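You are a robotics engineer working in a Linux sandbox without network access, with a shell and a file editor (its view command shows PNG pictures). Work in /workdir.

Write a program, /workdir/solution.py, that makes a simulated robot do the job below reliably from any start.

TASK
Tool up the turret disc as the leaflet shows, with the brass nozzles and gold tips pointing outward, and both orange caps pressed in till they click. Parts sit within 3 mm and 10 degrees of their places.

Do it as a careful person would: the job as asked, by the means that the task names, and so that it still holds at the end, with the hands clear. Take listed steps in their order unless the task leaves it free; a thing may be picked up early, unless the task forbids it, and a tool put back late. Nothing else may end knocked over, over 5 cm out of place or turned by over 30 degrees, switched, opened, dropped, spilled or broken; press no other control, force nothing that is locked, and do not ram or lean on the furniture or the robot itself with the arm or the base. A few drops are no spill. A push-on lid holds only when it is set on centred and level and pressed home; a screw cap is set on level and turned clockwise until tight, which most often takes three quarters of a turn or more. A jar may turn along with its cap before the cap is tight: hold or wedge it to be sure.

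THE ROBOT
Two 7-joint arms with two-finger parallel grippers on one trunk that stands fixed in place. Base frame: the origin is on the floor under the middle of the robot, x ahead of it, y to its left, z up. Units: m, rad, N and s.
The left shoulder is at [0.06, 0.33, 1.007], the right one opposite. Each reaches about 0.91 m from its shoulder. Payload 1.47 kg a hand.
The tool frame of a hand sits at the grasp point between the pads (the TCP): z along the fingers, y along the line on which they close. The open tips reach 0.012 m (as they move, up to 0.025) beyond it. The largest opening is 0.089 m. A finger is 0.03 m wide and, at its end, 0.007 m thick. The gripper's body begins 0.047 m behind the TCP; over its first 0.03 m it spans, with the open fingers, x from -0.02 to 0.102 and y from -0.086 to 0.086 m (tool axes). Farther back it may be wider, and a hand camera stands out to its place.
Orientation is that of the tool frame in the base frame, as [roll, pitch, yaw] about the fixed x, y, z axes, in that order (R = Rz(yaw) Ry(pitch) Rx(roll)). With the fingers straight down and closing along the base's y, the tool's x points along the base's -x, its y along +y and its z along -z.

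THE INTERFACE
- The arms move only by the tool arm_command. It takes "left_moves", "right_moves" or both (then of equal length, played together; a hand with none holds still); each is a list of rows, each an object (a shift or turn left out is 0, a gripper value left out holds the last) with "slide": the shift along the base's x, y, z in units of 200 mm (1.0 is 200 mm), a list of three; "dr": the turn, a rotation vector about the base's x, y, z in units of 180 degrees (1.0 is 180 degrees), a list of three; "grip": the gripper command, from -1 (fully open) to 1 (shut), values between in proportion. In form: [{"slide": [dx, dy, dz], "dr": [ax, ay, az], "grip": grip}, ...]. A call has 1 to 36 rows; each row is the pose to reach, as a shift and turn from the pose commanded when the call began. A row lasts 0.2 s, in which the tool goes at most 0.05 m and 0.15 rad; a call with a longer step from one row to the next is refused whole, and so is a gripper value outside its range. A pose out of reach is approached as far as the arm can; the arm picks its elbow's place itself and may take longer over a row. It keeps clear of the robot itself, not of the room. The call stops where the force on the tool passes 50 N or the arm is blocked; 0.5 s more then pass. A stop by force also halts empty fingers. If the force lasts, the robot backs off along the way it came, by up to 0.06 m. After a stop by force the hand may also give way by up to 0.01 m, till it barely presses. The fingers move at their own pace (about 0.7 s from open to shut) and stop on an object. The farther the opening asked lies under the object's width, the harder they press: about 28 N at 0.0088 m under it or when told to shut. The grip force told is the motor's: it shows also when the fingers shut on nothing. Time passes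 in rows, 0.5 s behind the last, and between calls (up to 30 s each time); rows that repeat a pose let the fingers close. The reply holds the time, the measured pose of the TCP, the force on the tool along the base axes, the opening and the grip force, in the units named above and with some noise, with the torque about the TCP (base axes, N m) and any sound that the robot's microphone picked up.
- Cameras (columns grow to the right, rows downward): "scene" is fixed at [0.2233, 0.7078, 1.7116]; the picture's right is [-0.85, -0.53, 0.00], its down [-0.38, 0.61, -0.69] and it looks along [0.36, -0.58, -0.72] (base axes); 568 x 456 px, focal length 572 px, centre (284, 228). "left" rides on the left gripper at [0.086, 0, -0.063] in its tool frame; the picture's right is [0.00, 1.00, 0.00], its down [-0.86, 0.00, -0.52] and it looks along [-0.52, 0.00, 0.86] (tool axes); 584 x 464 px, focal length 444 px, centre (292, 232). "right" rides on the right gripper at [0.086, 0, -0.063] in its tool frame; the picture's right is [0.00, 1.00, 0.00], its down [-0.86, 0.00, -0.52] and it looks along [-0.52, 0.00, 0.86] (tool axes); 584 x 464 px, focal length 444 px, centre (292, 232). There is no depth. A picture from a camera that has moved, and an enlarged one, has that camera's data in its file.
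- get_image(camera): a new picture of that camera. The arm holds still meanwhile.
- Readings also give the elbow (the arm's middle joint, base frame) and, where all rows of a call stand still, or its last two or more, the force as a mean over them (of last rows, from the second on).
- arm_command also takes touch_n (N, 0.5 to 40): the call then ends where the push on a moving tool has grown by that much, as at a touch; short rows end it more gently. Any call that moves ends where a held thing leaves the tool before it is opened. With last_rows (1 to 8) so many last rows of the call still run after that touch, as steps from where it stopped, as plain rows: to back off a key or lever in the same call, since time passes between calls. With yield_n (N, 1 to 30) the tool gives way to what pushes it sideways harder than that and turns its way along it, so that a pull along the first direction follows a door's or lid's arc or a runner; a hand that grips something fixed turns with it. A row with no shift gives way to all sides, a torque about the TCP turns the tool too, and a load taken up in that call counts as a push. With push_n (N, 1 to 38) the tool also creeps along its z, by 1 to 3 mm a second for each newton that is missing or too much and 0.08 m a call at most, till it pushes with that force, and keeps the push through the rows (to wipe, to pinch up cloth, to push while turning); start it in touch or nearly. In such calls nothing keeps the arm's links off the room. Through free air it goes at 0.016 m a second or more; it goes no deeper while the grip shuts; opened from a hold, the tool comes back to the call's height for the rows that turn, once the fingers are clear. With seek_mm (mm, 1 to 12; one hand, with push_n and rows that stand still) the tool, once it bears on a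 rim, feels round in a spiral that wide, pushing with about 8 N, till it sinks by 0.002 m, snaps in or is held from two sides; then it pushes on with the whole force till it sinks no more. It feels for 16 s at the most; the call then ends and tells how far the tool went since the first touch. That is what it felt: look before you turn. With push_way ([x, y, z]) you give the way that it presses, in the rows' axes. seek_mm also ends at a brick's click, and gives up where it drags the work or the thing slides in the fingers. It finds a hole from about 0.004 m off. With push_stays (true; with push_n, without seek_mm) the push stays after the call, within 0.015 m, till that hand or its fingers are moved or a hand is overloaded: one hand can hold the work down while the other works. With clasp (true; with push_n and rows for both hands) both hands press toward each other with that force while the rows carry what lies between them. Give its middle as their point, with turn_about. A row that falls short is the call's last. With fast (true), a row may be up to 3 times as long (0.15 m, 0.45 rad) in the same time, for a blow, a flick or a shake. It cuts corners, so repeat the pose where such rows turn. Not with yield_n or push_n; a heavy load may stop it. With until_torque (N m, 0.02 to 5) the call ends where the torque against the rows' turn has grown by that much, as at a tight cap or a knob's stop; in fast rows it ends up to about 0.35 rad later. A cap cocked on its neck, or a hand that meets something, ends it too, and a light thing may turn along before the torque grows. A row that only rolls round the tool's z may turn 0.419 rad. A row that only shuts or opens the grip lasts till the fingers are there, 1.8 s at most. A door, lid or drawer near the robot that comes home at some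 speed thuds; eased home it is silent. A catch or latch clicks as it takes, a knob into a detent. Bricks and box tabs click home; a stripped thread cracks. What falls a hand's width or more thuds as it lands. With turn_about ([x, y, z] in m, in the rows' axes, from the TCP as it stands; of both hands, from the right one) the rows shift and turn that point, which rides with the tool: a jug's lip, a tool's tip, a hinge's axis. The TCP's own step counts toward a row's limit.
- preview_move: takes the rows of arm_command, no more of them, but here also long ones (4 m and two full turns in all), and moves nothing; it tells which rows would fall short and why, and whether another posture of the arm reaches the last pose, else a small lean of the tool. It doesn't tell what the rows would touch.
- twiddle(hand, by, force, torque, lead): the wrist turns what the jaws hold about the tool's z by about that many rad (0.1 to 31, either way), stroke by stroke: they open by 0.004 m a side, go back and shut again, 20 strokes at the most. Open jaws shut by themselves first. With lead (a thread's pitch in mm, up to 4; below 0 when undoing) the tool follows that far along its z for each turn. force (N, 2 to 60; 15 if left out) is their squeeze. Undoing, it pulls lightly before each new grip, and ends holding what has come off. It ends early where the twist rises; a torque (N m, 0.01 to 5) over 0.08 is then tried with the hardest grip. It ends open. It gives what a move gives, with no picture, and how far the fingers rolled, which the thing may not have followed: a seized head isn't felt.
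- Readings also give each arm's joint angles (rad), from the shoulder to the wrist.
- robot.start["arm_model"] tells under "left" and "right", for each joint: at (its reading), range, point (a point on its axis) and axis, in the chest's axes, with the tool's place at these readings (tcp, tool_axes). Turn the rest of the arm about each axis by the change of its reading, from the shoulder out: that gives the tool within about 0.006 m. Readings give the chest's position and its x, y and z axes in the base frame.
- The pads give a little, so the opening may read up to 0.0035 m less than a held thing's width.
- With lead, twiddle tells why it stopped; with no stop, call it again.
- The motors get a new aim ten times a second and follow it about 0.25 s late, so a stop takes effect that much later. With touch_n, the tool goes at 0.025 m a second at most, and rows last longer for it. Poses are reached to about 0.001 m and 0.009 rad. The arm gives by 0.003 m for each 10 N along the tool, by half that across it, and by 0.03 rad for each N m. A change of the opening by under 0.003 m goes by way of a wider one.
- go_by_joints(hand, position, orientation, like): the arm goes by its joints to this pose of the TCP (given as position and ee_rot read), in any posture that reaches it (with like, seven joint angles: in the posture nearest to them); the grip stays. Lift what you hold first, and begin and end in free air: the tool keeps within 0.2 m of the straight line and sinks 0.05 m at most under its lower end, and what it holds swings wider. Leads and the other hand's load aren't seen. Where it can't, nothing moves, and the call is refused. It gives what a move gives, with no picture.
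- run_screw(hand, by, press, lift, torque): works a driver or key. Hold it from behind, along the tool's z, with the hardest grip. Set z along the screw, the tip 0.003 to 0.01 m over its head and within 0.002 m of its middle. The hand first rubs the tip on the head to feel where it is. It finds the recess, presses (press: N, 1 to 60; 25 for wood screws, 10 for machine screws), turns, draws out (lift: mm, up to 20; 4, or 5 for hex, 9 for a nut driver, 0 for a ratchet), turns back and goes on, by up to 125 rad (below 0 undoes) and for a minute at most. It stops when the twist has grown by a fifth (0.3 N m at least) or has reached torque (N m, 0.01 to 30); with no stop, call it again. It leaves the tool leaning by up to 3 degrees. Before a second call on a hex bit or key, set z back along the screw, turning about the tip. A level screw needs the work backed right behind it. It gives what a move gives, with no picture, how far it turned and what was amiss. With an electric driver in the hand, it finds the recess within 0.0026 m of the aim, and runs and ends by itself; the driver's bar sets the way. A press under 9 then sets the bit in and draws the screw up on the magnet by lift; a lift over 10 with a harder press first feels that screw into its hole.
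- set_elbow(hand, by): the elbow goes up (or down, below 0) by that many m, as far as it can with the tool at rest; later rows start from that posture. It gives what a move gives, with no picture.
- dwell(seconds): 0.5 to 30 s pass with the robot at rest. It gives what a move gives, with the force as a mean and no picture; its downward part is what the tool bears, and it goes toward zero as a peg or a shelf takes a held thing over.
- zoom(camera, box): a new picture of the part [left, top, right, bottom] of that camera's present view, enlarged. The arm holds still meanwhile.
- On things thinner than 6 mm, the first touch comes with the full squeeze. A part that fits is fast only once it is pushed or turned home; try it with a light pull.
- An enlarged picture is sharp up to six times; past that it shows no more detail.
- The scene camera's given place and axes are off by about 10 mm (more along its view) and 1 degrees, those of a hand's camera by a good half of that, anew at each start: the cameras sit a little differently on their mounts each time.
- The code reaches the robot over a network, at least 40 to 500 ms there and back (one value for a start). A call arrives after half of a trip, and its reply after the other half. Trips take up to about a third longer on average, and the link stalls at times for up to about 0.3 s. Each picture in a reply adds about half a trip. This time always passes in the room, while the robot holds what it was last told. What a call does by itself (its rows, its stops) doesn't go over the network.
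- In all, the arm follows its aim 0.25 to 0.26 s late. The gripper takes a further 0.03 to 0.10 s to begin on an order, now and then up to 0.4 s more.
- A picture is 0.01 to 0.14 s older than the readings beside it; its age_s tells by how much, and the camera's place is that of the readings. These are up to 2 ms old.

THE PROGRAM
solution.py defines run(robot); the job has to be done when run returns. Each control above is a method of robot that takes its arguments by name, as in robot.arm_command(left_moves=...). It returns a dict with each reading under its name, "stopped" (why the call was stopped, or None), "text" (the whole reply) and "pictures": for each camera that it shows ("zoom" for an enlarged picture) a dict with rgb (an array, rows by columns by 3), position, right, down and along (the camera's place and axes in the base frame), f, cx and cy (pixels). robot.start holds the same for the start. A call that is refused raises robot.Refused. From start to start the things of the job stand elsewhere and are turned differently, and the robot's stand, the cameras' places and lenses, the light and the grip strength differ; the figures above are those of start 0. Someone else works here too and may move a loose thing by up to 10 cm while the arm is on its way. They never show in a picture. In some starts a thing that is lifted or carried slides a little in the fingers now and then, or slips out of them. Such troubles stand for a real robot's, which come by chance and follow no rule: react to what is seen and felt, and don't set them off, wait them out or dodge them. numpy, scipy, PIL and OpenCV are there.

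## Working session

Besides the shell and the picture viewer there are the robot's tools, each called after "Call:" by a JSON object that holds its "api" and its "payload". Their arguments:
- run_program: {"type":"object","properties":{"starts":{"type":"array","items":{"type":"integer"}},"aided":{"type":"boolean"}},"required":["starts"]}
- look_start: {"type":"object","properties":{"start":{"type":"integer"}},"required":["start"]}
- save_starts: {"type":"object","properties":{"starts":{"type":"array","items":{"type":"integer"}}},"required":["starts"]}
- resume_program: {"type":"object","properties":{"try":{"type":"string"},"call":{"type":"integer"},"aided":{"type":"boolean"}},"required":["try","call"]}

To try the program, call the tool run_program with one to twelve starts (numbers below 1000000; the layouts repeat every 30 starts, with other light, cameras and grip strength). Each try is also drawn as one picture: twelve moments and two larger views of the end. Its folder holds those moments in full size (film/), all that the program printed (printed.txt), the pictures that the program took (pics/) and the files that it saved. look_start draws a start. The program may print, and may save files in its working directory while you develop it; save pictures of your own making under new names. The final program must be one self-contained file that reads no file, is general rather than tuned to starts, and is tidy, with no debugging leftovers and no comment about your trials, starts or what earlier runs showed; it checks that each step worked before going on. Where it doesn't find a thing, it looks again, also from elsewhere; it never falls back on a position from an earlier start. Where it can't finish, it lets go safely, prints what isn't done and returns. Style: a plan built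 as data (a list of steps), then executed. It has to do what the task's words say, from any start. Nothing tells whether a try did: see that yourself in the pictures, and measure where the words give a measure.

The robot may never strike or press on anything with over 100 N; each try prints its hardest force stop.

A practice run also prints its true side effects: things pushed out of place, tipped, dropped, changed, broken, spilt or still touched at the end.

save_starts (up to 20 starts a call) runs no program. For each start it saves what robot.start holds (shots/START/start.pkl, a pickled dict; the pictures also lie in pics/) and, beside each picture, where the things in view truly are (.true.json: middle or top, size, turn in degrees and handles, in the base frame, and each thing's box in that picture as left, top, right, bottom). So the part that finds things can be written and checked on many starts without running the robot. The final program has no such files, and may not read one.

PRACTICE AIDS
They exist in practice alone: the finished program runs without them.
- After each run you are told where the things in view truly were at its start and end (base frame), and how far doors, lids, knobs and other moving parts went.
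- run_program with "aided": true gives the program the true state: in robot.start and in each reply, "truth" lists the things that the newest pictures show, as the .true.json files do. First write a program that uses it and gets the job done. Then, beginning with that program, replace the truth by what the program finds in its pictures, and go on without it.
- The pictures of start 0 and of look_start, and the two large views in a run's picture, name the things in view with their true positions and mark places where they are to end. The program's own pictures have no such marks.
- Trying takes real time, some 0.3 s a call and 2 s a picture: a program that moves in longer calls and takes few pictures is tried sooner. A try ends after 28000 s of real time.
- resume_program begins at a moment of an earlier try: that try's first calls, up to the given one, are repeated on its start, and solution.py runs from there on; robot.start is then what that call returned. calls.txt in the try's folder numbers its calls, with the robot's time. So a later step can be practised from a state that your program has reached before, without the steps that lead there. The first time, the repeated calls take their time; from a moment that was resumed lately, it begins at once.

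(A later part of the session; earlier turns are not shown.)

```bash
cd /workdir; cat src/e_job.py src/f_run.py
```

```text
# ------------------------------------------------------------------ the work

DISC_VIEWS = ((0, 31, 0.30), (0, 44, 0.27), (-80, 12, 0.27), (0, 8, 0.26), (80, 12, 0.27))     # heading, lean, distance
WIDE_VIEWS = ((80, 2, 0.33), (0, 12, 0.33), (0, 40, 0.35), (-80, 2, 0.33))
CLOSE_VIEWS = ((-100, 2, 0.25), (-30, 25, 0.25), (30, 5, 0.24), (100, 5, 0.25))
HELD_VIEWS = ((40, -60), (40, 60), (75, 0))                                                    # swing, heading


class Job:
    def __init__(self, robot):
        self.robot = robot
        self.arms = [Arm(robot, "left"), Arm(robot, "right")]
        self.disc = None
        self.fixtures = {}
        self.loose = []
        self.taken = []             # the parts as they stood before they were taken
        self.mounted = {}
        self.hold = None
        self.last_seen = None       # where the part in work was before it went missing
        self.hemmed_in = False      # whether something unseen kept the fingers from it
        self.failed = []            # the stances in which taking a part has failed

    @property
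    def things(self):
        return [self.disc, *self.fixtures.values(), *self.loose, *self.mounted.values()]

    @property
    def table(self):
        return self.disc.pose.p[2] - DISC_HEIGHT

    @property
    def meeting(self):
        """Where the hands meet: between the shoulders, clear of everything on the table."""
        return (self.arms[0].shoulder + self.arms[1].shoulder) * [0.5, 0.5, 0] + [0.56, 0, self.table + 0.32]

    def other(self, arm):
        return self.arms[arm is self.arms[0]]

    def place_of(self, step):
        foot, hidden = step.kind.seated
        pose = self.disc.pose @ upright([0, 0, foot], station_angle(step.station)) @ Pose([BORE_CIRCLE, 0, 0])
        return Thing(step.kind, pose, pose.p[2] + hidden)

    # -- getting about

    def room(self, arm, stance, opening):
        """The least room that the hand and its load have, over the disc's level and from the things."""
        if not self.disc:
            return np.inf
        bodies = [(hand_shape(round(max(arm.gap, opening or 0), 3)), stance)]
        if self.hold and self.hold.arm is arm:
            bodies.append((self.hold.load.kind.shape, stance @ self.hold.load.pose))
        over_disc = min(pose.outward(shape.skin)[:, 2].min() for shape, pose in bodies) - self.disc.pose.p[2]
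        return min(over_disc, *(gaps(shape, pose, self.things, 0.05).min() for shape, pose in bodies))

    def go_round(self, arm, goal, opening=None):
        """Up, across as low as is safe, and down."""
        start, clearance = arm.stance, 0.045 if self.hold and not self.hold.known else 0.016
        for height in max(start.p[2], goal.p[2]) + np.arange(0, 0.25, 0.01):
            first, last = (arm.within_reach(stance.at_height(height)) for stance in (start, goal))
            across = [arm.within_reach(stance) for stance in between(first, last)]
            if all(self.room(arm, stance, opening) > clearance for stance in across):
                break
        up, down = ([arm.within_reach(s) for s in between(a, b, 0.02)] if abs(a.p[2] - b.p[2]) > MM else []
                    for a, b in ((start, start.at_height(height)), (goal.at_height(height), goal)))
        arm.follow(up + across + down, opening)

    def rest(self, arm):
        if np.linalg.norm(arm.stance.p - arm.rest.p) > 0.01:
            self.go_round(arm, arm.rest)
            arm.take_rest_posture()

    def travel(self, arm, goal, opening=None):
        self.rest(self.other(arm))
        self.go_round(arm, goal, opening)

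    def look_round(self, target, viewpoints, arm=None):
        arm = arm or min(self.arms, key=lambda arm: np.linalg.norm(arm.shoulder - target))
        views = []
        for heading, lean, distance in viewpoints:
            stance = arm.viewpoint(target, arm.bearing(target) + np.radians(heading) * arm.sign, np.radians(lean), distance)
            while self.room(arm, stance, WIDEST) < 0.03:
                stance = arm.within_reach(stance + UP * 0.01)
            self.travel(arm, stance, WIDEST)
            views.append(arm.look())
        return views

    # -- finding things

    def find_the_disc(self):
        left = self.arms[0]
        for ahead, aside in ((0.58, 0), (0.58, 0.25), (0.72, 0.1), (0.45, 0.1), (0.58, -0.15)):
            centre = np.array([left.shoulder[0] + ahead, aside, left.shoulder[2] - 0.25])
            disc = find_disc([self.look_round(centre + [0, y, 0], [(0, 31, 0.42)], left)[0] for y in (0, 0.09, -0.09)], centre)
            if disc and disc.score > SURE:
                self.disc = disc
                return
        raise GiveUp("the disc was not found")

    def calibrate(self):
        views = []
        for arm in self.arms:
            views += self.look_round(self.disc.pose.p, DISC_VIEWS, arm)
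            self.disc = calibrated(self.disc, views)
        if self.disc.score < 1.25 * SURE:
            raise Retry("the cameras' pictures of the disc don't agree")
        self.fixtures[TABLE] = Thing(TABLE, upright(self.disc.pose.p - UP * DISC_HEIGHT))
        self.note_slab(BASE_PLATE, views[:len(DISC_VIEWS)], self.disc.pose.p, [self.disc])

    def note_slab(self, kind, views, centre, others):
        found = find_slab(kind, views, centre, self.table, others)
        note("slab", found)
        if found.score > (1.4 if kind in self.fixtures else 0.75) * SURE:
            self.fixtures[kind] = found

    def note_racked(self, views, centre):
        """Renews what is known of the racks in these views and of the parts in them."""
        found = find_racked(views, centre, self.table, [self.disc, *self.mounted.values()], self.loose + self.taken[-1:])
        unseen = [thing for thing in self.loose if not all(view.shows(thing.middle[None], ())[0] for view in views)]
        self.loose = found + [old for old in unseen if all(np.linalg.norm(old.middle - new.middle) > 0.025 for new in found)]
        for thing in sorted(self.loose, key=lambda thing: thing.score):
            if self.missing(thing.kind) < 0:
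                self.loose.remove(thing)
        for rack, stages in RACKS.items():
            members = [thing.pose.p for thing in self.loose if thing.kind.stage in stages]
            if any(thing.kind.stage in stages for thing in found):
                self.note_slab(rack, views, (np.min(members, axis=0) + np.max(members, axis=0)) / 2, found)

    def missing(self, kind):
        """How many parts of this kind are not accounted for."""
        listed = sum(names.count(kind.name) for names in STATION_LIST.values())
        return listed - sum(thing.kind is kind for thing in self.things)

    def find_the_parts(self):
        for ahead, aside in ((0.03, -0.32), (0.03, 0.32), (0.12, 0.25), (0.12, -0.25), (0, -0.5), (0, 0.5)):
            if any(self.missing(kind) > 0 for kind in KINDS.values()):
                centre = self.disc.pose.p + [ahead, aside, 0.04 - DISC_HEIGHT]
                self.note_racked(self.look_round(centre, WIDE_VIEWS), centre)

    def survey(self):
        self.disc = None
        for arm in self.arms:
            arm.camera.mount = np.zeros(6)
            arm.take_rest_posture()
        self.find_the_disc()
        self.calibrate()
        self.find_the_parts()
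        return True

    def places_to_search(self):
        """Points all over the table, beginning where the part was last seen."""
        middle = self.disc.pose.p + [0, 0, 0.04 - DISC_HEIGHT]
        x, y, _ = middle if self.last_seen is None else self.last_seen
        near = np.array([max(x, middle[0] - 0.04), y, middle[2]])
        others = [middle + [ahead, aside, 0] for ahead in (-0.04, 0.15) for aside in np.arange(-0.6, 0.61, 0.2)]
        distances = [np.linalg.norm(centre - near) for centre in others]
        return [near] + [others[i] for i in np.argsort(distances) if distances[i] > 0.04]

    def search(self, kind):
        """Looks for a missing part, and gives it if it is astray."""
        for count, centre in enumerate(self.places_to_search()):
            views = self.look_round(centre, WIDE_VIEWS)
            if count == 0:
                self.note_racked(views, centre)
                if self.missing(kind) <= 0:
                    return None
            part = find_stray(kind, views, centre, self.table, self.things)
            note("stray", centre, part)
            if part and part.score > 0.7 * SURE:
                part = find_stray(kind, self.look_round(part.middle, CLOSE_VIEWS), part.middle, self.table, self.things, part)
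                note("stray close", part)
                if part.score > 0.9 * SURE:
                    return part
        raise GiveUp(f"the {kind.name} was not found")

    def sits(self, place, views):
        """Whether these views, or else closer ones, show the part at its place."""
        others = [thing for thing in self.things if thing is not place]
        for closer in (False, True):
            views = self.look_round(place.middle, CLOSE_VIEWS) if closer else views
            freedoms = ([X, Y, Z] if len(views) > 1 else views[0].sideways(place)) + [YAW] * place.kind.keyed
            seen = fitted(place, views, freedoms, others)
            note("seated", seen, place)
            if seen.score > 0.75 * SURE and at_place(seen, place) and right_way_up(seen, views, others):
                return True
        return False

    def inspect(self):
        """Shows the held part to the other hand's camera and so learns how it sits in the fingers."""
        hold = self.hold
        arm, other = hold.arm, self.other(hold.arm)

        def cost(stance):
            part = hold.at(stance)
            return arm.sign * part.pose.R[1, 2] + 0.2 * abs(stance.heading) + 1.5 * sag(part, stance)

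        stance = min((arm.facing(self.meeting, SHOWING, heading) for heading in np.radians([0, -45, 45, -90, 90])), key=cost)
        self.travel(arm, stance)
        views = []
        for swing, heading in np.radians(HELD_VIEWS):
            self.go_round(other, other.facing(hold.at(stance).middle, swing, heading).drawn_back(0.17), WIDEST)
            views.append(other.look())
        views.append(arm.look())
        hand = views[-1].hand
        part = find_held(hold.at(hand), hand, arm.gap, views)
        note("held", part, hold.at(hand))
        if not part or part.score < 0.7 * SURE:
            raise Retry("it can't be made out in the fingers")
        hold.load.pose, hold.gap, hold.known = hand.inverse() @ part.pose, arm.gap, True

    # -- handling

    def close_on(self, errand):
        """Makes sure that the part is where the errand has it, and grips it. Gives the hold."""
        arm, part, grip, stance = errand.arm, errand.part, errand.grip, errand.stance
        standoff = 0.15 if self.hold else 0.075
        self.failed.append(stance)
        self.go_round(arm, arm.within_reach(stance.drawn_back(standoff)), grip.width + errand.spare)
        views = [arm.look()] + ([self.hold.arm.look()] if self.hold else [])
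        seen = fitted(part, views, views[0].sideways(part), errand.around, reaches=(10, 6, 3, 2))
        note("hover", seen, part)
        if seen.score < SURE / 2 or np.linalg.norm(seen.pose.p - part.pose.p) > 4 * MM:
            raise Retry("it is no longer where it was seen")
        arm.move(stance.drawn_back(0.03))
        arm.feel(stance, stance.R[:, 2], 8)
        short = np.linalg.norm(arm.stance.p - stance.p)
        if short < 3 * MM:
            if arm.stopped:
                arm.move(arm.stance.drawn_back(0.5 * MM))
            arm.open_to(0)
        if short >= 3 * MM or abs(arm.gap - grip.width) > 4 * MM:
            self.hemmed_in = short >= 3 * MM and not self.hold
            note("short", short * 1e3, arm.gap)
            self.let_go(arm, grip.width + errand.spare, standoff)
            raise Retry("the fingers did not close on it")
        self.failed.pop()
        held = grip.pose.inverse() + arm.pose.inward(stance.p) * [1, 0, 1]
        return Hold(arm, Thing(part.kind, held), arm.gap, known=part.in_hole)

    def let_go(self, arm, opening, length=0.06):
        arm.open_to(opening)
        arm.move(arm.stance.drawn_back(length))

    def pick_up(self, step):
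        """Takes a part for the step, a stray one first, and draws it out of its hole."""
        parts = [part for part in self.loose if part.kind is step.kind]
        strays = [part for part in parts if not part.in_hole]
        errand = self.choose(step, lambda grips: [option for part in strays or parts
                                                  for option in pick_ups(self.arms, part, grips, self.things)])
        note("errand", step, errand)
        if strays and (self.hemmed_in or not errand):
            return self.nudge(strays[0])
        if not errand:
            raise GiveUp(f"no {step.kind.name} is within reach")
        arm, part = errand.arm, errand.part
        for each in (self.other(arm), arm):
            self.rest(each)
        try:
            self.hold = self.close_on(errand)
        finally:
            self.lose_sight_of(part)
        arm.heard_click = False
        axis = part.pose.R[:, 2]
        arm.move(arm.stance + (step.kind.racked[1] + 0.008) * (axis * np.sign(axis[2]) if abs(axis[2]) > 0.8 else UP), step=0.012)

    def choose(self, step, options):
        """The best errand by a grip that can seat the part, or else by one that leads on to such a grip, or by any."""
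        if errand := best_errand(options(seating_grips(step.kind)), self.place_of(step), self.things, self.failed):
            return errand
        spare, dead_ends = options(spare_grips(step.kind)), []
        while len(dead_ends) < 6 and (errand := best_errand(spare, None, self.things, self.failed)):
            if self.leads_on(step, errand):
                return errand
            dead_ends.append(errand)
            spare = [option for option in spare if not alike(option[1], errand)]
        return next(iter(dead_ends), None)

    def leads_on(self, step, errand):
        """Whether the grip is firm and lets the other hand take the part over by one that can seat it."""
        onward = hand_overs(errand.hold, self.other(errand.arm), seating_grips(step.kind), self.meeting)
        others = [thing for thing in self.things if thing is not errand.part]
        return sag(errand.part, errand.stance) < 1 and best_errand(onward, self.place_of(step), others, ()) is not None

    def lose_sight_of(self, part):
        self.loose.remove(part)
        self.taken.append(part)
        self.last_seen = part.middle

    def nudge(self, part):
        """Draws a part that can't be gripped into the open, in two strokes."""
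        nudge = best_nudge(self.arms, part, self.things, self.failed)
        if not nudge:
            raise GiveUp(f"the {part.kind.name} lies where it can't be gripped")
        arm, stance, way = nudge
        note("nudge", arm.side, stance.p, way)
        self.failed.append(stance)
        self.hemmed_in = False
        try:
            self.travel(arm, arm.within_reach(stance + UP * 0.03), 0.0)
            for start in (stance, stance + way * STROKE / 2):
                arm.move(start + UP * 0.012)
                arm.feel(start + UP * -0.005, -UP, 3, step=2 * MM)
                arm.command(between(arm.stance, arm.stance + way * STROKE, 2 * MM, eased=False), push_n=4, push_way=[0, 0, -1])
                arm.move(arm.stance + UP * 0.012, step=4 * MM)
        finally:
            self.lose_sight_of(part)

    def hand_over(self, step):
        """Passes the part to the other hand, by a grip that can seat it if there is one."""
        hold = self.hold
        giver, taker = hold.arm, self.other(hold.arm)
        errand = self.choose(step, lambda grips: hand_overs(hold, taker, grips, self.meeting))
        note("errand", step, errand)
        if not errand:
            hold.doubts += 1
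            raise Retry("the other hand can't take it over")
        self.rest(taker)
        self.go_round(giver, giver.stance_of(errand.part.pose @ hold.load.pose.inverse()))
        self.hold = self.close_on(errand)
        self.hold.known = False
        self.let_go(giver, giver.gap + OPEN_TO_LEAVE, 0.16)

    def seat(self, step, home):
        """Lowers the part into its hole by touch, lets go and checks that it sits there."""
        hold, place = self.hold, self.place_of(step)
        arm, depth = hold.arm, step.kind.seated[1]
        if abs(arm.roll(home)) > np.radians(140):
            self.rest(arm)
        self.travel(arm, home + UP * (depth + HOVER))
        arm.feel(home + UP * -0.006, -UP, 8)
        note("down", arm.pose.p - home.p)
        if arm.gap > hold.gap / 2 and arm.pose.p[2] - home.p[2] > (4 if step.kind.stage == "cap" else 1.5) * MM:
            arm.command([arm.stance] * 2, push_n=12, seek_mm=4 + 2 * hold.doubts, push_way=[0, 0, -1])
            note("seek", arm.pose.p - home.p)
        entered = arm.gap > hold.gap / 2 and arm.pose.p[2] - home.p[2] < depth / 2
        if step.kind.stage == "cap":
            for newtons in (16, 22, 28):
                if entered and not arm.heard_click:
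                    arm.feel(arm.stance + UP * -0.011, -UP, newtons, step=2 * MM)
            entered = entered and arm.heard_click
        if not entered:
            raise Retry("it did not go in")
        self.hold, self.last_seen = None, place.middle
        self.let_go(arm, hold.gap + OPEN_TO_LEAVE, 0.07)
        if not self.sits(place, [arm.look()]):
            raise Retry("it does not sit at its place")
        self.mounted[step] = place

    def put_aside(self):
        """Lays the held part down where the table is free."""
        hold = self.hold
        arm, options = hold.arm, []
        for ahead, aside, heading in product((-0.04, 0.0, 0.04), np.arange(0, 0.54, 0.015), np.radians([0, -90, 90])):
            stance = leaning(self.disc.pose.p + [ahead, aside * arm.sign, 0], heading, np.radians(10))
            lowest = np.vstack([hold.at(stance).skin, stance.outward(hand_shape(0.0).skin)])[:, 2].min()
            stance = stance + UP * (self.table - lowest)
            options.append((min(strain(arm, stance, 0.1), 50), stance))
        raised = [thing for thing in self.things if thing.kind is not TABLE]
        _, stance = cheapest(options, lambda s, _: min(crowding(s, arm.gap + OPEN_TO_LEAVE, raised), 20)
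                             + 20 * ramp(gaps(hold.load.kind.shape, s @ hold.load.pose, raised).min(), 0.02, 0))
        self.travel(arm, stance + UP * 0.06)
        arm.feel(stance + UP * -0.03, -UP, 5)
        self.hold, self.last_seen = None, arm.pose.p
        self.let_go(arm, arm.gap + OPEN_TO_LEAVE)

    # -- one step

    def advance(self, step):
        """Does the next thing that the step needs, and tells whether the step is done."""
        hold, place = self.hold, self.place_of(step)
        if not hold and self.missing(step.kind) > 0:
            part = self.search(step.kind)
            if part and at_place(part, place) and (step.kind.stage != "cap" or any(arm.heard_click for arm in self.arms)):
                self.mounted[step] = place
            elif part:
                self.loose.append(part)
        elif not hold:
            self.pick_up(step)
        elif hold.doubts > 2:
            self.put_aside()
        elif not hold.known:
            self.inspect()
        elif home := seating(hold, place, self.things)[1]:
            self.seat(step, home)
        else:
            self.hand_over(step)
        return step in self.mounted

    def take_stock(self):
        """After a mishap: lets things come to rest and feels whether the part is still in the hand."""
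        reply = self.robot.dwell(seconds=2)
        for arm in self.arms:
            arm.read(reply)
        if self.hold and self.hold.arm.gap < 5 * MM:
            self.hold, self.last_seen = None, self.hold.arm.pose.p
        elif self.hold:
            self.hold.known, self.hold.doubts = False, self.hold.doubts + 1

    def keep_at(self, title, action, times):
        """Repeats the action till it tells that it is done."""
        for _ in range(times):
            try:
                if action():
                    return
            except (Retry, self.robot.Refused) as trouble:
                print(f"{title}: {trouble}")
                self.take_stock()
        raise GiveUp(f"{title} did not succeed")

    def carry_out(self, step):
        self.failed = []
        for arm in self.arms:
            arm.heard_click = False
        self.keep_at(step, lambda: self.advance(step), 60)

    # -- the end

    def check(self):
        """Looks the disc over, and strikes out what no longer sits at its place."""
        views = self.look_round(self.disc.pose.p + UP * 0.03, WIDE_VIEWS)
        self.mounted = {step: place for step, place in self.mounted.items() if self.sits(place, views)}
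        return True

    def withdraw(self):
        """Lays down what is still held and takes both hands away."""
        if self.hold:
            self.put_aside()
        for arm in self.arms:
            self.rest(arm)
        return True


def run(robot):
    job, plan = Job(robot), make_plan()
    try:
        job.keep_at("finding the things", job.survey, 3)
        for step in plan:
            job.carry_out(step)
        job.keep_at("the last check", job.check, 3)
    except Exception as reason:
        print(f"Stopped: {reason}.")
    with suppress(GiveUp):
        job.keep_at("taking the hands away", job.withdraw, 3)
    left = [str(step) for step in plan if step not in job.mounted]
    print(f"Not done: {', '.join(left)}." if left else "The disc is tooled up.")
```

Call:
{"api": "run_program", "payload": {"starts": [98,99,100,101,102,103,104,105,106,107,108,109]}}

```text
start 98: the program ran to its end; ended at 778 s after 299 calls; force stops 0; side effects: none; picture: runs/031_start98/film.png
truly, at the start (base frame, m): round holder middle [0.598, 0.4, 0.781], turned 180.0 degrees; square holder middle [0.598, 0.318, 0.781], turned -90.0 degrees; round holder middle [0.598, 0.24, 0.781], turned 90.0 degrees; square holder middle [0.681, 0.4, 0.781], turned 180.0 degrees; round holder middle [0.683, 0.32, 0.781], turned 0.0 degrees; square holder middle [0.681, 0.24, 0.781], turned 180.0 degrees; red sleeve middle [0.585, -0.32, 0.768], turned -90.0 degrees; spot drill middle [0.755, -0.245, 0.785], turned -90.0 degrees; yellow sleeve middle [0.585, -0.395, 0.768], turned -90.0 degrees; twist drill middle [0.755, -0.32, 0.8], turned -90.0 degrees; green sleeve middle [0.585, -0.245, 0.768], turned -90.0 degrees; reamer middle [0.755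, -0.395, 0.793], turned -90.0 degrees; roughing tool middle [0.663, -0.395, 0.79], turned 180.0 degrees; finishing tool middle [0.663, -0.245, 0.79], turned 180.0 degrees; chamfering tool middle [0.663, -0.32, 0.79], turned 180.0 degrees; blanking cap middle [0.8, 0.355, 0.762], turned 180.0 degrees
truly, at the end (base frame, m): round holder middle [0.57, 0.0, 0.797], turned 180.0 degrees; square holder middle [0.752, 0.0, 0.797], turned 0.0 degrees; round holder middle [0.724, 0.064, 0.797], turned 45.0 degrees; square holder middle [0.595, 0.065, 0.797], turned 135.0 degrees; round holder middle [0.724, -0.064, 0.797], turned -45.0 degrees; square holder middle [0.595, -0.065, 0.797], turned -136.0 degrees; red sleeve middle [0.57, 0.0, 0.826], turned -70.0 degrees; spot drill middle [0.57, 0.0, 0.841], turned -60.0 degrees; yellow sleeve middle [0.724, 0.064, 0.826], turned -45.0 degrees; twist drill middle [0.724, 0.064, 0.856], turned -55.0 degrees; green sleeve middle [0.724, -0.064, 0.826], turned -116.0 degrees; reamer middle [0.724, -0.064, 0.849], turned -55.0 degrees; roughing tool middle [0.592, 0.068, 0.846], turned 135.0 degrees; finishing tool middle [0.757, -0.001, 0.846], turned 0.0 degrees; chamfering tool middle [0.591, -0.068, 0.846], turned -135.0 degrees; blanking cap middle [0.66, -0.09, 0.798], turned 150.0 degrees
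The disc is tooled up.

start 99: the program ran to its end; ended at 851 s after 298 calls; force stops 0; side effects: none; picture: runs/031_start99/film.png
truly, at the start (base frame, m): round holder middle [0.598, 0.4, 0.781], turned 180.0 degrees; square holder middle [0.598, 0.318, 0.781], turned -90.0 degrees; round holder middle [0.598, 0.24, 0.781], turned 90.0 degrees; square holder middle [0.681, 0.4, 0.781], turned 180.0 degrees; round holder middle [0.683, 0.32, 0.781], turned 0.0 degrees; square holder middle [0.681, 0.24, 0.781], turned 180.0 degrees; red sleeve middle [0.585, -0.32, 0.768], turned -90.0 degrees; spot drill middle [0.755, -0.245, 0.785], turned -90.0 degrees; yellow sleeve middle [0.585, -0.395, 0.768], turned -90.0 degrees; twist drill middle [0.755, -0.32, 0.8], turned -90.0 degrees; green sleeve middle [0.585, -0.245, 0.768], turned -90.0 degrees; reamer middle [0.755, -0.395, 0.793], turned -90.0 degrees; roughing tool middle [0.663, -0.395, 0.79], turned 180.0 degrees; finishing tool middle [0.663, -0.245, 0.79], turned 180.0 degrees; chamfering tool middle [0.663, -0.32, 0.79], turned 180.0 degrees; blanking cap middle [0.8, 0.355, 0.762], turned 180.0 degrees
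truly, at the end (base frame, m): round holder middle [0.57, 0.0, 0.797], turned 180.0 degrees; square holder middle [0.752, 0.0, 0.797], turned 0.0 degrees; round holder middle [0.724, 0.063, 0.797], turned 46.0 degrees; square holder middle [0.595, 0.065, 0.797], turned 135.0 degrees; round holder middle [0.724, -0.064, 0.797], turned -46.0 degrees; square holder middle [0.595, -0.065, 0.797], turned -135.0 degrees; red sleeve middle [0.57, 0.0, 0.826], turned -70.0 degrees; spot drill middle [0.57, 0.0, 0.841], turned -60.0 degrees; yellow sleeve middle [0.724, 0.063, 0.826], turned -44.0 degrees; twist drill middle [0.724, 0.062, 0.856], turned -55.0 degrees; green sleeve middle [0.724, -0.064, 0.826], turned -115.0 degrees; reamer middle [0.724, -0.064, 0.849], turned -55.0 degrees; roughing tool middle [0.593, 0.068, 0.846], turned 135.0 degrees; finishing tool middle [0.757, -0.001, 0.846], turned 0.0 degrees; chamfering tool middle [0.592, -0.068, 0.846], turned -136.0 degrees; blanking cap middle [0.66, -0.09, 0.798], turned 150.0 degrees
The disc is tooled up.

start 100: the program ran to its end; ended at 1015 s after 364 calls; force stops 0; side effects: none; picture: runs/031_start100/film.png
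truly, at the start (base frame, m): round holder middle [0.598, 0.4, 0.781], turned 180.0 degrees; square holder middle [0.598, 0.318, 0.781], turned -90.0 degrees; round holder middle [0.598, 0.24, 0.781], turned 90.0 degrees; square holder middle [0.681, 0.4, 0.781], turned 180.0 degrees; round holder middle [0.683, 0.32, 0.781], turned 0.0 degrees; square holder middle [0.681, 0.24, 0.781], turned 180.0 degrees; red sleeve middle [0.585, -0.32, 0.768], turned -90.0 degrees; spot drill middle [0.755, -0.245, 0.785], turned -90.0 degrees; yellow sleeve middle [0.585, -0.395, 0.768], turned -90.0 degrees; twist drill middle [0.755, -0.32, 0.8], turned -90.0 degrees; green sleeve middle [0.585, -0.245, 0.768], turned -90.0 degrees; reamer middle [0.755, -0.395, 0.793], turned -90.0 degrees; roughing tool middle [0.663, -0.395, 0.79], turned 180.0 degrees; finishing tool middle [0.663, -0.245, 0.79], turned 180.0 degrees; chamfering tool middle [0.663, -0.32, 0.79], turned 180.0 degrees; blanking cap middle [0.8, 0.355, 0.762], turned 180.0 degrees
truly, at the end (base frame, m): round holder middle [0.57, -0.001, 0.797], turned -178.0 degrees; square holder middle [0.752, -0.001, 0.797], turned 0.0 degrees; round holder middle [0.724, 0.063, 0.797], turned 46.0 degrees; square holder middle [0.595, -0.066, 0.797], turned -135.0 degrees; square holder middle [0.595, 0.065, 0.797], turned 135.0 degrees; red sleeve middle [0.57, 0.0, 0.826], turned 31.0 degrees; yellow sleeve middle [0.723, 0.063, 0.826], turned -47.0 degrees; twist drill middle [0.723, 0.063, 0.856], turned -55.0 degrees; reamer middle [0.724, -0.064, 0.849], turned -75.0 degrees; roughing tool middle [0.592, 0.068, 0.846], turned 135.0 degrees; finishing tool middle [0.757, -0.001, 0.846], turned 0.0 degrees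; blanking cap middle [0.66, 0.09, 0.798], turned 130.0 degrees; blanking cap middle [0.66, -0.09, 0.798], turned 130.0 degrees
red sleeve at station 1: the right arm did not get there (stopped in row 10 (right hand): the held thing left the tool; the commanded pose is now the measured one)
The disc is tooled up.

start 101: the program ran to its end; ended at 830 s after 302 calls; force stops 0; side effects: none; picture: runs/031_start101/film.png
truly, at the start (base frame, m): round holder middle [0.598, 0.4, 0.781], turned 180.0 degrees; square holder middle [0.598, 0.318, 0.781], turned -90.0 degrees; round holder middle [0.598, 0.24, 0.781], turned 90.0 degrees; square holder middle [0.681, 0.4, 0.781], turned 180.0 degrees; round holder middle [0.683, 0.32, 0.781], turned 0.0 degrees; square holder middle [0.681, 0.24, 0.781], turned 180.0 degrees; red sleeve middle [0.585, -0.32, 0.768], turned -90.0 degrees; spot drill middle [0.755, -0.245, 0.785], turned -90.0 degrees; yellow sleeve middle [0.585, -0.395, 0.768], turned -90.0 degrees; twist drill middle [0.755, -0.32, 0.8], turned -90.0 degrees; green sleeve middle [0.585, -0.245, 0.768], turned -90.0 degrees; reamer middle [0.755, -0.395, 0.793], turned -90.0 degrees; roughing tool middle [0.663, -0.395, 0.79], turned 180.0 degrees; finishing tool middle [0.663, -0.245, 0.79], turned 180.0 degrees; chamfering tool middle [0.663, -0.32, 0.79], turned 180.0 degrees; blanking cap middle [0.8, 0.355, 0.762], turned 180.0 degrees
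truly, at the end (base frame, m): round holder middle [0.57, 0.0, 0.797], turned -178.0 degrees; square holder middle [0.752, 0.0, 0.797], turned 0.0 degrees; round holder middle [0.724, 0.064, 0.797], turned 46.0 degrees; square holder middle [0.595, 0.065, 0.797], turned 134.0 degrees; round holder middle [0.724, -0.064, 0.797], turned -46.0 degrees; square holder middle [0.595, -0.065, 0.797], turned -134.0 degrees; red sleeve middle [0.57, 0.0, 0.826], turned -70.0 degrees; spot drill middle [0.57, 0.0, 0.841], turned -60.0 degrees; yellow sleeve middle [0.724, 0.064, 0.826], turned -44.0 degrees; twist drill middle [0.724, 0.064, 0.856], turned -55.0 degrees; green sleeve middle [0.724, -0.063, 0.826], turned -115.0 degrees; reamer middle [0.723, -0.063, 0.849], turned -54.0 degrees; roughing tool middle [0.592, 0.068, 0.846], turned 134.0 degrees; finishing tool middle [0.757, 0.0, 0.846], turned 0.0 degrees; chamfering tool middle [0.592, -0.068, 0.846], turned -135.0 degrees; blanking cap middle [0.66, 0.09, 0.798], turned 130.0 degrees
The disc is tooled up.

start 102: the program ran to its end; ended at 836 s after 302 calls; force stops 0; side effects: none; picture: runs/031_start102/film.png
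truly, at the start (base frame, m): round holder middle [0.598, 0.4, 0.781], turned 180.0 degrees; square holder middle [0.598, 0.318, 0.781], turned -90.0 degrees; round holder middle [0.598, 0.24, 0.781], turned 90.0 degrees; square holder middle [0.681, 0.4, 0.781], turned 180.0 degrees; round holder middle [0.683, 0.32, 0.781], turned 0.0 degrees; square holder middle [0.681, 0.24, 0.781], turned 180.0 degrees; red sleeve middle [0.585, -0.32, 0.768], turned -90.0 degrees; spot drill middle [0.755, -0.245, 0.785], turned -90.0 degrees; yellow sleeve middle [0.585, -0.395, 0.768], turned -90.0 degrees; twist drill middle [0.755, -0.32, 0.8], turned -90.0 degrees; green sleeve middle [0.585, -0.245, 0.768], turned -90.0 degrees; reamer middle [0.755, -0.395, 0.793], turned -90.0 degrees; roughing tool middle [0.663, -0.395, 0.79], turned 180.0 degrees; finishing tool middle [0.663, -0.245, 0.79], turned 180.0 degrees; chamfering tool middle [0.663, -0.32, 0.79], turned 180.0 degrees; blanking cap middle [0.8, 0.355, 0.762], turned 180.0 degrees
truly, at the end (base frame, m): round holder middle [0.57, 0.0, 0.797], turned -179.0 degrees; square holder middle [0.752, 0.0, 0.797], turned 0.0 degrees; round holder middle [0.723, 0.064, 0.797], turned 45.0 degrees; square holder middle [0.595, 0.064, 0.797], turned 138.0 degrees; round holder middle [0.724, -0.064, 0.797], turned -41.0 degrees; square holder middle [0.595, -0.065, 0.797], turned -134.0 degrees; red sleeve middle [0.57, 0.0, 0.826], turned -69.0 degrees; spot drill middle [0.57, 0.0, 0.841], turned -60.0 degrees; yellow sleeve middle [0.723, 0.064, 0.826], turned -45.0 degrees; twist drill middle [0.724, 0.064, 0.856], turned -54.0 degrees; green sleeve middle [0.724, -0.064, 0.826], turned -114.0 degrees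; reamer middle [0.724, -0.064, 0.849], turned -54.0 degrees; roughing tool middle [0.591, 0.067, 0.846], turned 138.0 degrees; finishing tool middle [0.756, 0.0, 0.846], turned 1.0 degrees; chamfering tool middle [0.592, -0.068, 0.846], turned -134.0 degrees; blanking cap middle [0.66, 0.09, 0.798], turned 130.0 degrees
The disc is tooled up.

start 103: the program ran to its end; ended at 746 s after 300 calls; force stops 0; side effects: none; picture: runs/031_start103/film.png
truly, at the start (base frame, m): round holder middle [0.598, 0.4, 0.781], turned 180.0 degrees; square holder middle [0.598, 0.318, 0.781], turned -90.0 degrees; round holder middle [0.598, 0.24, 0.781], turned 90.0 degrees; square holder middle [0.681, 0.4, 0.781], turned 180.0 degrees; round holder middle [0.683, 0.32, 0.781], turned 0.0 degrees; square holder middle [0.681, 0.24, 0.781], turned 180.0 degrees; red sleeve middle [0.585, -0.32, 0.768], turned -90.0 degrees; spot drill middle [0.755, -0.245, 0.785], turned -90.0 degrees; yellow sleeve middle [0.585, -0.395, 0.768], turned -90.0 degrees; twist drill middle [0.755, -0.32, 0.8], turned -90.0 degrees; reamer middle [0.755, -0.395, 0.793], turned -90.0 degrees; roughing tool middle [0.663, -0.395, 0.79], turned 180.0 degrees; chamfering tool middle [0.663, -0.32, 0.79], turned 180.0 degrees; blanking cap middle [0.801, 0.354, 0.762], turned 175.0 degrees; blanking cap middle [0.8, 0.285, 0.762], turned 180.0 degrees
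truly, at the end (base frame, m): round holder middle [0.57, 0.0, 0.797], turned -180.0 degrees; square holder middle [0.752, 0.0, 0.797], turned 0.0 degrees; round holder middle [0.724, 0.064, 0.797], turned 46.0 degrees; square holder middle [0.595, 0.065, 0.797], turned 135.0 degrees; round holder middle [0.724, -0.064, 0.797], turned -45.0 degrees; square holder middle [0.595, -0.065, 0.797], turned -135.0 degrees; red sleeve middle [0.57, 0.0, 0.826], turned -70.0 degrees; spot drill middle [0.57, -0.001, 0.841], turned -60.0 degrees; yellow sleeve middle [0.723, 0.063, 0.826], turned -46.0 degrees; twist drill middle [0.723, 0.063, 0.856], turned -55.0 degrees; green sleeve middle [0.724, -0.064, 0.826], turned -115.0 degrees; reamer middle [0.724, -0.064, 0.849], turned -55.0 degrees; roughing tool middle [0.592, 0.068, 0.846], turned 135.0 degrees; finishing tool middle [0.757, 0.0, 0.846], turned 0.0 degrees; chamfering tool middle [0.592, -0.069, 0.846], turned -135.0 degrees; blanking cap middle [0.66, -0.09, 0.798], turned 115.0 degrees
The disc is tooled up.

start 104: the program ran to its end; ended at 825 s after 302 calls; force stops 0; side effects: none; picture: runs/031_start104/film.png
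truly, at the start (base frame, m): round holder middle [0.598, 0.4, 0.781], turned 180.0 degrees; square holder middle [0.598, 0.318, 0.781], turned -90.0 degrees; round holder middle [0.598, 0.24, 0.781], turned 90.0 degrees; square holder middle [0.681, 0.4, 0.781], turned 180.0 degrees; round holder middle [0.683, 0.32, 0.781], turned 0.0 degrees; square holder middle [0.681, 0.24, 0.781], turned 180.0 degrees; red sleeve middle [0.585, -0.32, 0.768], turned -90.0 degrees; spot drill middle [0.755, -0.245, 0.785], turned -90.0 degrees; yellow sleeve middle [0.585, -0.395, 0.768], turned -90.0 degrees; twist drill middle [0.755, -0.32, 0.8], turned -90.0 degrees; green sleeve middle [0.585, -0.245, 0.768], turned -90.0 degrees; reamer middle [0.755, -0.395, 0.793], turned -90.0 degrees; roughing tool middle [0.663, -0.395, 0.79], turned 180.0 degrees; finishing tool middle [0.663, -0.245, 0.79], turned 180.0 degrees; chamfering tool middle [0.663, -0.32, 0.79], turned 180.0 degrees; blanking cap middle [0.8, 0.355, 0.762], turned 180.0 degrees
truly, at the end (base frame, m): round holder middle [0.57, 0.0, 0.797], turned 180.0 degrees; square holder middle [0.752, 0.0, 0.797], turned -1.0 degrees; round holder middle [0.724, 0.063, 0.797], turned 46.0 degrees; square holder middle [0.595, 0.065, 0.797], turned 135.0 degrees; round holder middle [0.724, -0.064, 0.797], turned -45.0 degrees; square holder middle [0.595, -0.065, 0.797], turned -135.0 degrees; red sleeve middle [0.57, 0.0, 0.826], turned -69.0 degrees; spot drill middle [0.57, 0.001, 0.841], turned -51.0 degrees; yellow sleeve middle [0.724, 0.063, 0.826], turned -46.0 degrees; twist drill middle [0.725, 0.063, 0.856], turned -55.0 degrees; green sleeve middle [0.724, -0.064, 0.826], turned -117.0 degrees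; reamer middle [0.724, -0.064, 0.849], turned -55.0 degrees; roughing tool middle [0.593, 0.068, 0.846], turned 135.0 degrees; finishing tool middle [0.757, 0.0, 0.846], turned 0.0 degrees; chamfering tool middle [0.591, -0.068, 0.846], turned -135.0 degrees; blanking cap middle [0.66, -0.09, 0.798], turned 149.0 degrees
The disc is tooled up.

start 105: the program ran to its end; ended at 858 s after 304 calls; force stops 0; side effects: none; picture: runs/031_start105/film.png
truly, at the start (base frame, m): round holder middle [0.598, 0.4, 0.781], turned 180.0 degrees; square holder middle [0.598, 0.318, 0.781], turned -90.0 degrees; round holder middle [0.598, 0.24, 0.781], turned 90.0 degrees; square holder middle [0.681, 0.4, 0.781], turned 180.0 degrees; round holder middle [0.683, 0.32, 0.781], turned 0.0 degrees; square holder middle [0.681, 0.24, 0.781], turned 180.0 degrees; red sleeve middle [0.585, -0.32, 0.768], turned -90.0 degrees; spot drill middle [0.755, -0.245, 0.785], turned -90.0 degrees; yellow sleeve middle [0.585, -0.395, 0.768], turned -90.0 degrees; twist drill middle [0.755, -0.32, 0.8], turned -90.0 degrees; green sleeve middle [0.585, -0.245, 0.768], turned -90.0 degrees; reamer middle [0.755, -0.395, 0.793], turned -90.0 degrees; roughing tool middle [0.663, -0.395, 0.79], turned 180.0 degrees; finishing tool middle [0.663, -0.245, 0.79], turned 180.0 degrees; chamfering tool middle [0.663, -0.32, 0.79], turned 180.0 degrees; blanking cap middle [0.8, 0.355, 0.762], turned 180.0 degrees
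truly, at the end (base frame, m): round holder middle [0.57, 0.0, 0.797], turned 179.0 degrees; square holder middle [0.752, 0.0, 0.797], turned 0.0 degrees; round holder middle [0.724, -0.064, 0.797], turned -45.0 degrees; square holder middle [0.595, 0.065, 0.797], turned 135.0 degrees; round holder middle [0.724, 0.063, 0.797], turned 42.0 degrees; square holder middle [0.595, -0.065, 0.797], turned -135.0 degrees; red sleeve middle [0.57, 0.0, 0.826], turned -70.0 degrees; spot drill middle [0.57, 0.0, 0.841], turned -50.0 degrees; yellow sleeve middle [0.724, 0.064, 0.826], turned -34.0 degrees; twist drill middle [0.724, 0.064, 0.856], turned -55.0 degrees; green sleeve middle [0.724, -0.064, 0.826], turned -117.0 degrees; reamer middle [0.724, -0.065, 0.849], turned -54.0 degrees; roughing tool middle [0.593, 0.068, 0.846], turned 135.0 degrees; finishing tool middle [0.757, 0.0, 0.846], turned 0.0 degrees; chamfering tool middle [0.592, -0.068, 0.846], turned -135.0 degrees; blanking cap middle [0.66, -0.09, 0.798], turned 158.0 degrees
The disc is tooled up.

start 106: the program ran to its end; ended at 802 s after 300 calls; force stops 0; side effects: none; picture: runs/031_start106/film.png
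truly, at the start (base frame, m): round holder middle [0.598, 0.4, 0.781], turned 180.0 degrees; square holder middle [0.598, 0.318, 0.781], turned -90.0 degrees; round holder middle [0.598, 0.24, 0.781], turned 90.0 degrees; square holder middle [0.681, 0.4, 0.781], turned 180.0 degrees; round holder middle [0.683, 0.32, 0.781], turned 0.0 degrees; square holder middle [0.681, 0.24, 0.781], turned 180.0 degrees; red sleeve middle [0.585, -0.32, 0.768], turned -90.0 degrees; spot drill middle [0.755, -0.245, 0.785], turned -90.0 degrees; yellow sleeve middle [0.585, -0.395, 0.768], turned -90.0 degrees; twist drill middle [0.755, -0.32, 0.8], turned -90.0 degrees; green sleeve middle [0.585, -0.245, 0.768], turned -90.0 degrees; reamer middle [0.755, -0.395, 0.793], turned -90.0 degrees; roughing tool middle [0.663, -0.395, 0.79], turned 180.0 degrees; finishing tool middle [0.663, -0.245, 0.79], turned 180.0 degrees; chamfering tool middle [0.663, -0.32, 0.79], turned 180.0 degrees; blanking cap middle [0.8, 0.355, 0.762], turned 180.0 degrees
truly, at the end (base frame, m): round holder middle [0.57, 0.0, 0.797], turned 180.0 degrees; square holder middle [0.752, 0.0, 0.797], turned 0.0 degrees; round holder middle [0.724, 0.063, 0.797], turned 45.0 degrees; square holder middle [0.595, 0.065, 0.797], turned 135.0 degrees; round holder middle [0.724, -0.064, 0.797], turned -47.0 degrees; square holder middle [0.595, -0.065, 0.797], turned -135.0 degrees; red sleeve middle [0.571, 0.0, 0.826], turned -70.0 degrees; spot drill middle [0.57, 0.0, 0.841], turned -70.0 degrees; yellow sleeve middle [0.724, 0.063, 0.826], turned -45.0 degrees; twist drill middle [0.724, 0.064, 0.856], turned -55.0 degrees; green sleeve middle [0.724, -0.064, 0.826], turned -115.0 degrees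; reamer middle [0.724, -0.064, 0.849], turned -55.0 degrees; roughing tool middle [0.592, 0.069, 0.846], turned 135.0 degrees; finishing tool middle [0.757, 0.0, 0.846], turned 1.0 degrees; chamfering tool middle [0.592, -0.068, 0.846], turned -135.0 degrees; blanking cap middle [0.66, -0.09, 0.798], turned 120.0 degrees
The disc is tooled up.

start 107: the program ran to its end; ended at 797 s after 301 calls; force stops 0; side effects: none; picture: runs/031_start107/film.png
truly, at the start (base frame, m): round holder middle [0.598, 0.4, 0.781], turned 180.0 degrees; square holder middle [0.598, 0.318, 0.781], turned -90.0 degrees; round holder middle [0.598, 0.24, 0.781], turned 90.0 degrees; square holder middle [0.681, 0.4, 0.781], turned 180.0 degrees; round holder middle [0.683, 0.32, 0.781], turned 0.0 degrees; square holder middle [0.681, 0.24, 0.781], turned 180.0 degrees; red sleeve middle [0.585, -0.32, 0.768], turned -90.0 degrees; spot drill middle [0.755, -0.245, 0.785], turned -90.0 degrees; yellow sleeve middle [0.585, -0.395, 0.768], turned -90.0 degrees; twist drill middle [0.755, -0.32, 0.8], turned -90.0 degrees; green sleeve middle [0.585, -0.245, 0.768], turned -90.0 degrees; reamer middle [0.755, -0.395, 0.793], turned -90.0 degrees; roughing tool middle [0.663, -0.395, 0.79], turned 180.0 degrees; finishing tool middle [0.663, -0.245, 0.79], turned 180.0 degrees; chamfering tool middle [0.663, -0.32, 0.79], turned 180.0 degrees; blanking cap middle [0.8, 0.355, 0.762], turned 180.0 degrees
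truly, at the end (base frame, m): round holder middle [0.57, -0.001, 0.797], turned -180.0 degrees; square holder middle [0.752, 0.0, 0.797], turned 2.0 degrees; round holder middle [0.724, 0.063, 0.797], turned 44.0 degrees; square holder middle [0.595, 0.064, 0.797], turned 136.0 degrees; round holder middle [0.724, -0.064, 0.797], turned -45.0 degrees; square holder middle [0.595, -0.065, 0.797], turned -134.0 degrees; red sleeve middle [0.57, 0.0, 0.826], turned -70.0 degrees; spot drill middle [0.57, 0.0, 0.841], turned -50.0 degrees; yellow sleeve middle [0.724, 0.063, 0.826], turned -45.0 degrees; twist drill middle [0.724, 0.063, 0.856], turned -59.0 degrees; green sleeve middle [0.724, -0.064, 0.826], turned -115.0 degrees; reamer middle [0.724, -0.064, 0.849], turned -55.0 degrees; roughing tool middle [0.591, 0.068, 0.846], turned 136.0 degrees; finishing tool middle [0.756, 0.0, 0.846], turned 2.0 degrees; chamfering tool middle [0.592, -0.069, 0.846], turned -134.0 degrees; blanking cap middle [0.66, 0.09, 0.798], turned 130.0 degrees
The disc is tooled up.

start 108: the program ran to its end; ended at 761 s after 299 calls; force stops 0; side effects: none; picture: runs/031_start108/film.png
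truly, at the start (base frame, m): round holder middle [0.598, 0.4, 0.781], turned 180.0 degrees; square holder middle [0.598, 0.318, 0.781], turned -90.0 degrees; round holder middle [0.598, 0.24, 0.781], turned 90.0 degrees; square holder middle [0.681, 0.4, 0.781], turned 180.0 degrees; round holder middle [0.683, 0.32, 0.781], turned 0.0 degrees; square holder middle [0.681, 0.24, 0.781], turned 180.0 degrees; red sleeve middle [0.585, -0.32, 0.768], turned -90.0 degrees; spot drill middle [0.755, -0.245, 0.785], turned -90.0 degrees; yellow sleeve middle [0.585, -0.395, 0.768], turned -90.0 degrees; twist drill middle [0.755, -0.32, 0.8], turned -90.0 degrees; green sleeve middle [0.585, -0.245, 0.768], turned -90.0 degrees; reamer middle [0.755, -0.395, 0.793], turned -90.0 degrees; roughing tool middle [0.663, -0.395, 0.79], turned 180.0 degrees; finishing tool middle [0.663, -0.245, 0.79], turned 180.0 degrees; chamfering tool middle [0.663, -0.32, 0.79], turned 180.0 degrees; blanking cap middle [0.8, 0.355, 0.762], turned 180.0 degrees
truly, at the end (base frame, m): round holder middle [0.57, 0.0, 0.797], turned 180.0 degrees; square holder middle [0.752, -0.001, 0.797], turned 0.0 degrees; round holder middle [0.724, 0.063, 0.797], turned 45.0 degrees; square holder middle [0.595, 0.065, 0.797], turned 135.0 degrees; round holder middle [0.724, -0.064, 0.797], turned -47.0 degrees; square holder middle [0.595, -0.066, 0.797], turned -135.0 degrees; yellow sleeve middle [0.724, 0.063, 0.826], turned -45.0 degrees; twist drill middle [0.724, 0.063, 0.856], turned -56.0 degrees; green sleeve middle [0.724, -0.063, 0.826], turned -116.0 degrees; reamer middle [0.724, -0.063, 0.849], turned -55.0 degrees; roughing tool middle [0.593, 0.068, 0.846], turned 135.0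 degrees; finishing tool middle [0.757, -0.001, 0.846], turned 0.0 degrees; chamfering tool middle [0.592, -0.069, 0.846], turned -135.0 degrees; blanking cap middle [0.66, -0.09, 0.798], turned 120.0 degrees; blanking cap middle [0.66, 0.09, 0.798], turned 140.0 degrees
The disc is tooled up.

start 109: the program ran to its end; ended at 792 s after 304 calls; force stops 0; side effects: none; picture: runs/031_start109/film.png
truly, at the start (base frame, m): round holder middle [0.598, 0.4, 0.781], turned 180.0 degrees; square holder middle [0.598, 0.318, 0.781], turned -90.0 degrees; round holder middle [0.598, 0.24, 0.781], turned 90.0 degrees; square holder middle [0.681, 0.4, 0.781], turned 180.0 degrees; round holder middle [0.683, 0.32, 0.781], turned 0.0 degrees; square holder middle [0.681, 0.24, 0.781], turned 180.0 degrees; red sleeve middle [0.585, -0.32, 0.768], turned -90.0 degrees; spot drill middle [0.755, -0.245, 0.785], turned -90.0 degrees; yellow sleeve middle [0.585, -0.395, 0.768], turned -90.0 degrees; twist drill middle [0.755, -0.32, 0.8], turned -90.0 degrees; green sleeve middle [0.585, -0.245, 0.768], turned -90.0 degrees; reamer middle [0.755, -0.395, 0.793], turned -90.0 degrees; roughing tool middle [0.663, -0.395, 0.79], turned 180.0 degrees; finishing tool middle [0.663, -0.245, 0.79], turned 180.0 degrees; chamfering tool middle [0.663, -0.32, 0.79], turned 180.0 degrees; blanking cap middle [0.8, 0.355, 0.762], turned 180.0 degrees
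truly, at the end (base frame, m): round holder middle [0.57, 0.0, 0.797], turned 180.0 degrees; square holder middle [0.752, 0.0, 0.797], turned 1.0 degrees; round holder middle [0.724, 0.063, 0.797], turned 46.0 degrees; square holder middle [0.595, 0.065, 0.797], turned 135.0 degrees; round holder middle [0.724, -0.064, 0.797], turned -45.0 degrees; square holder middle [0.595, -0.065, 0.797], turned -134.0 degrees; red sleeve middle [0.571, 0.0, 0.826], turned -69.0 degrees; spot drill middle [0.571, 0.0, 0.841], turned -60.0 degrees; yellow sleeve middle [0.724, 0.063, 0.826], turned -45.0 degrees; twist drill middle [0.724, 0.063, 0.856], turned -55.0 degrees; green sleeve middle [0.724, -0.064, 0.826], turned -115.0 degrees; reamer middle [0.724, -0.064, 0.849], turned -54.0 degrees; roughing tool middle [0.592, 0.068, 0.846], turned 135.0 degrees; finishing tool middle [0.757, 0.0, 0.846], turned 0.0 degrees; chamfering tool middle [0.592, -0.069, 0.846], turned -134.0 degrees; blanking cap middle [0.66, 0.09, 0.798], turned 130.0 degrees
The disc is tooled up.
```

View /workdir/runs/031_start100/film.png

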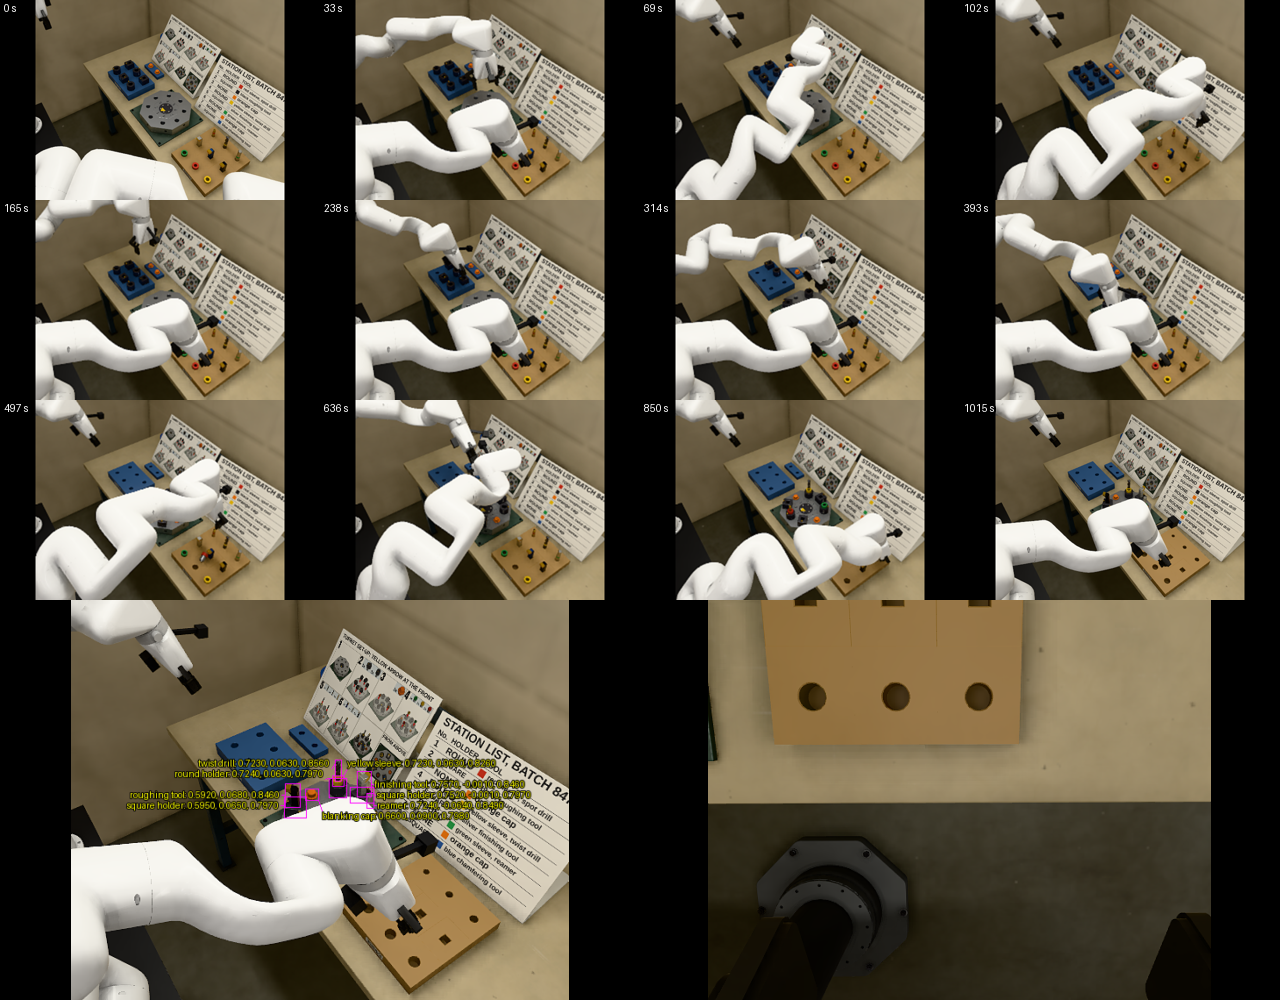

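```bash
cd /workdir; ls runs/031_start100 runs/031_start100/film; ls runs/031_start100/pics | tail -12; ls runs/031_start108/pics | tail -10; tail -20 runs/031_start100/calls.txt | cut -c1-200; df -h /workdir | tail -1
```

```text
runs/031_start100:
calls.txt
film
film.png
pics
printed.txt
solution.py

runs/031_start100/film:
00_0s.png
01_33s.png
02_69s.png
03_102s.png
04_165s.png
05_238s.png
06_314s.png
07_393s.png
08_497s.png
09_636s.png
10_850s.png
11_1015s.png
388_right.json
388_right.png
397_right.json
397_right.png
400_right.json
400_right.png
402_right.json
402_right.png
404_right.json
404_right.png
407_right.json
407_right.png
327_right.json
327_right.png
330_right.json
330_right.png
332_right.json
332_right.png
334_right.json
334_right.png
337_right.json
337_right.png
345 969.2 s arm_command
346 970.6 s arm_command
347 972.3 s arm_command
348 977.0 s arm_command
349 980.8 s arm_command
350 982.0 s arm_command
351 983.9 s arm_command
352 984.1 s get_image
353 989.8 s arm_command
354 991.0 s arm_command
355 991.2 s get_image
356 996.0 s arm_command
357 996.2 s get_image
358 999.0 s arm_command
359 999.2 s get_image
360 1004.4 s arm_command
361 1004.5 s get_image
362 1012.9 s arm_command
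363 1013.9 s arm_command
364 1015.0 s go_by_joints
/dev/vda        252G  5.8G   76G   8% /
```

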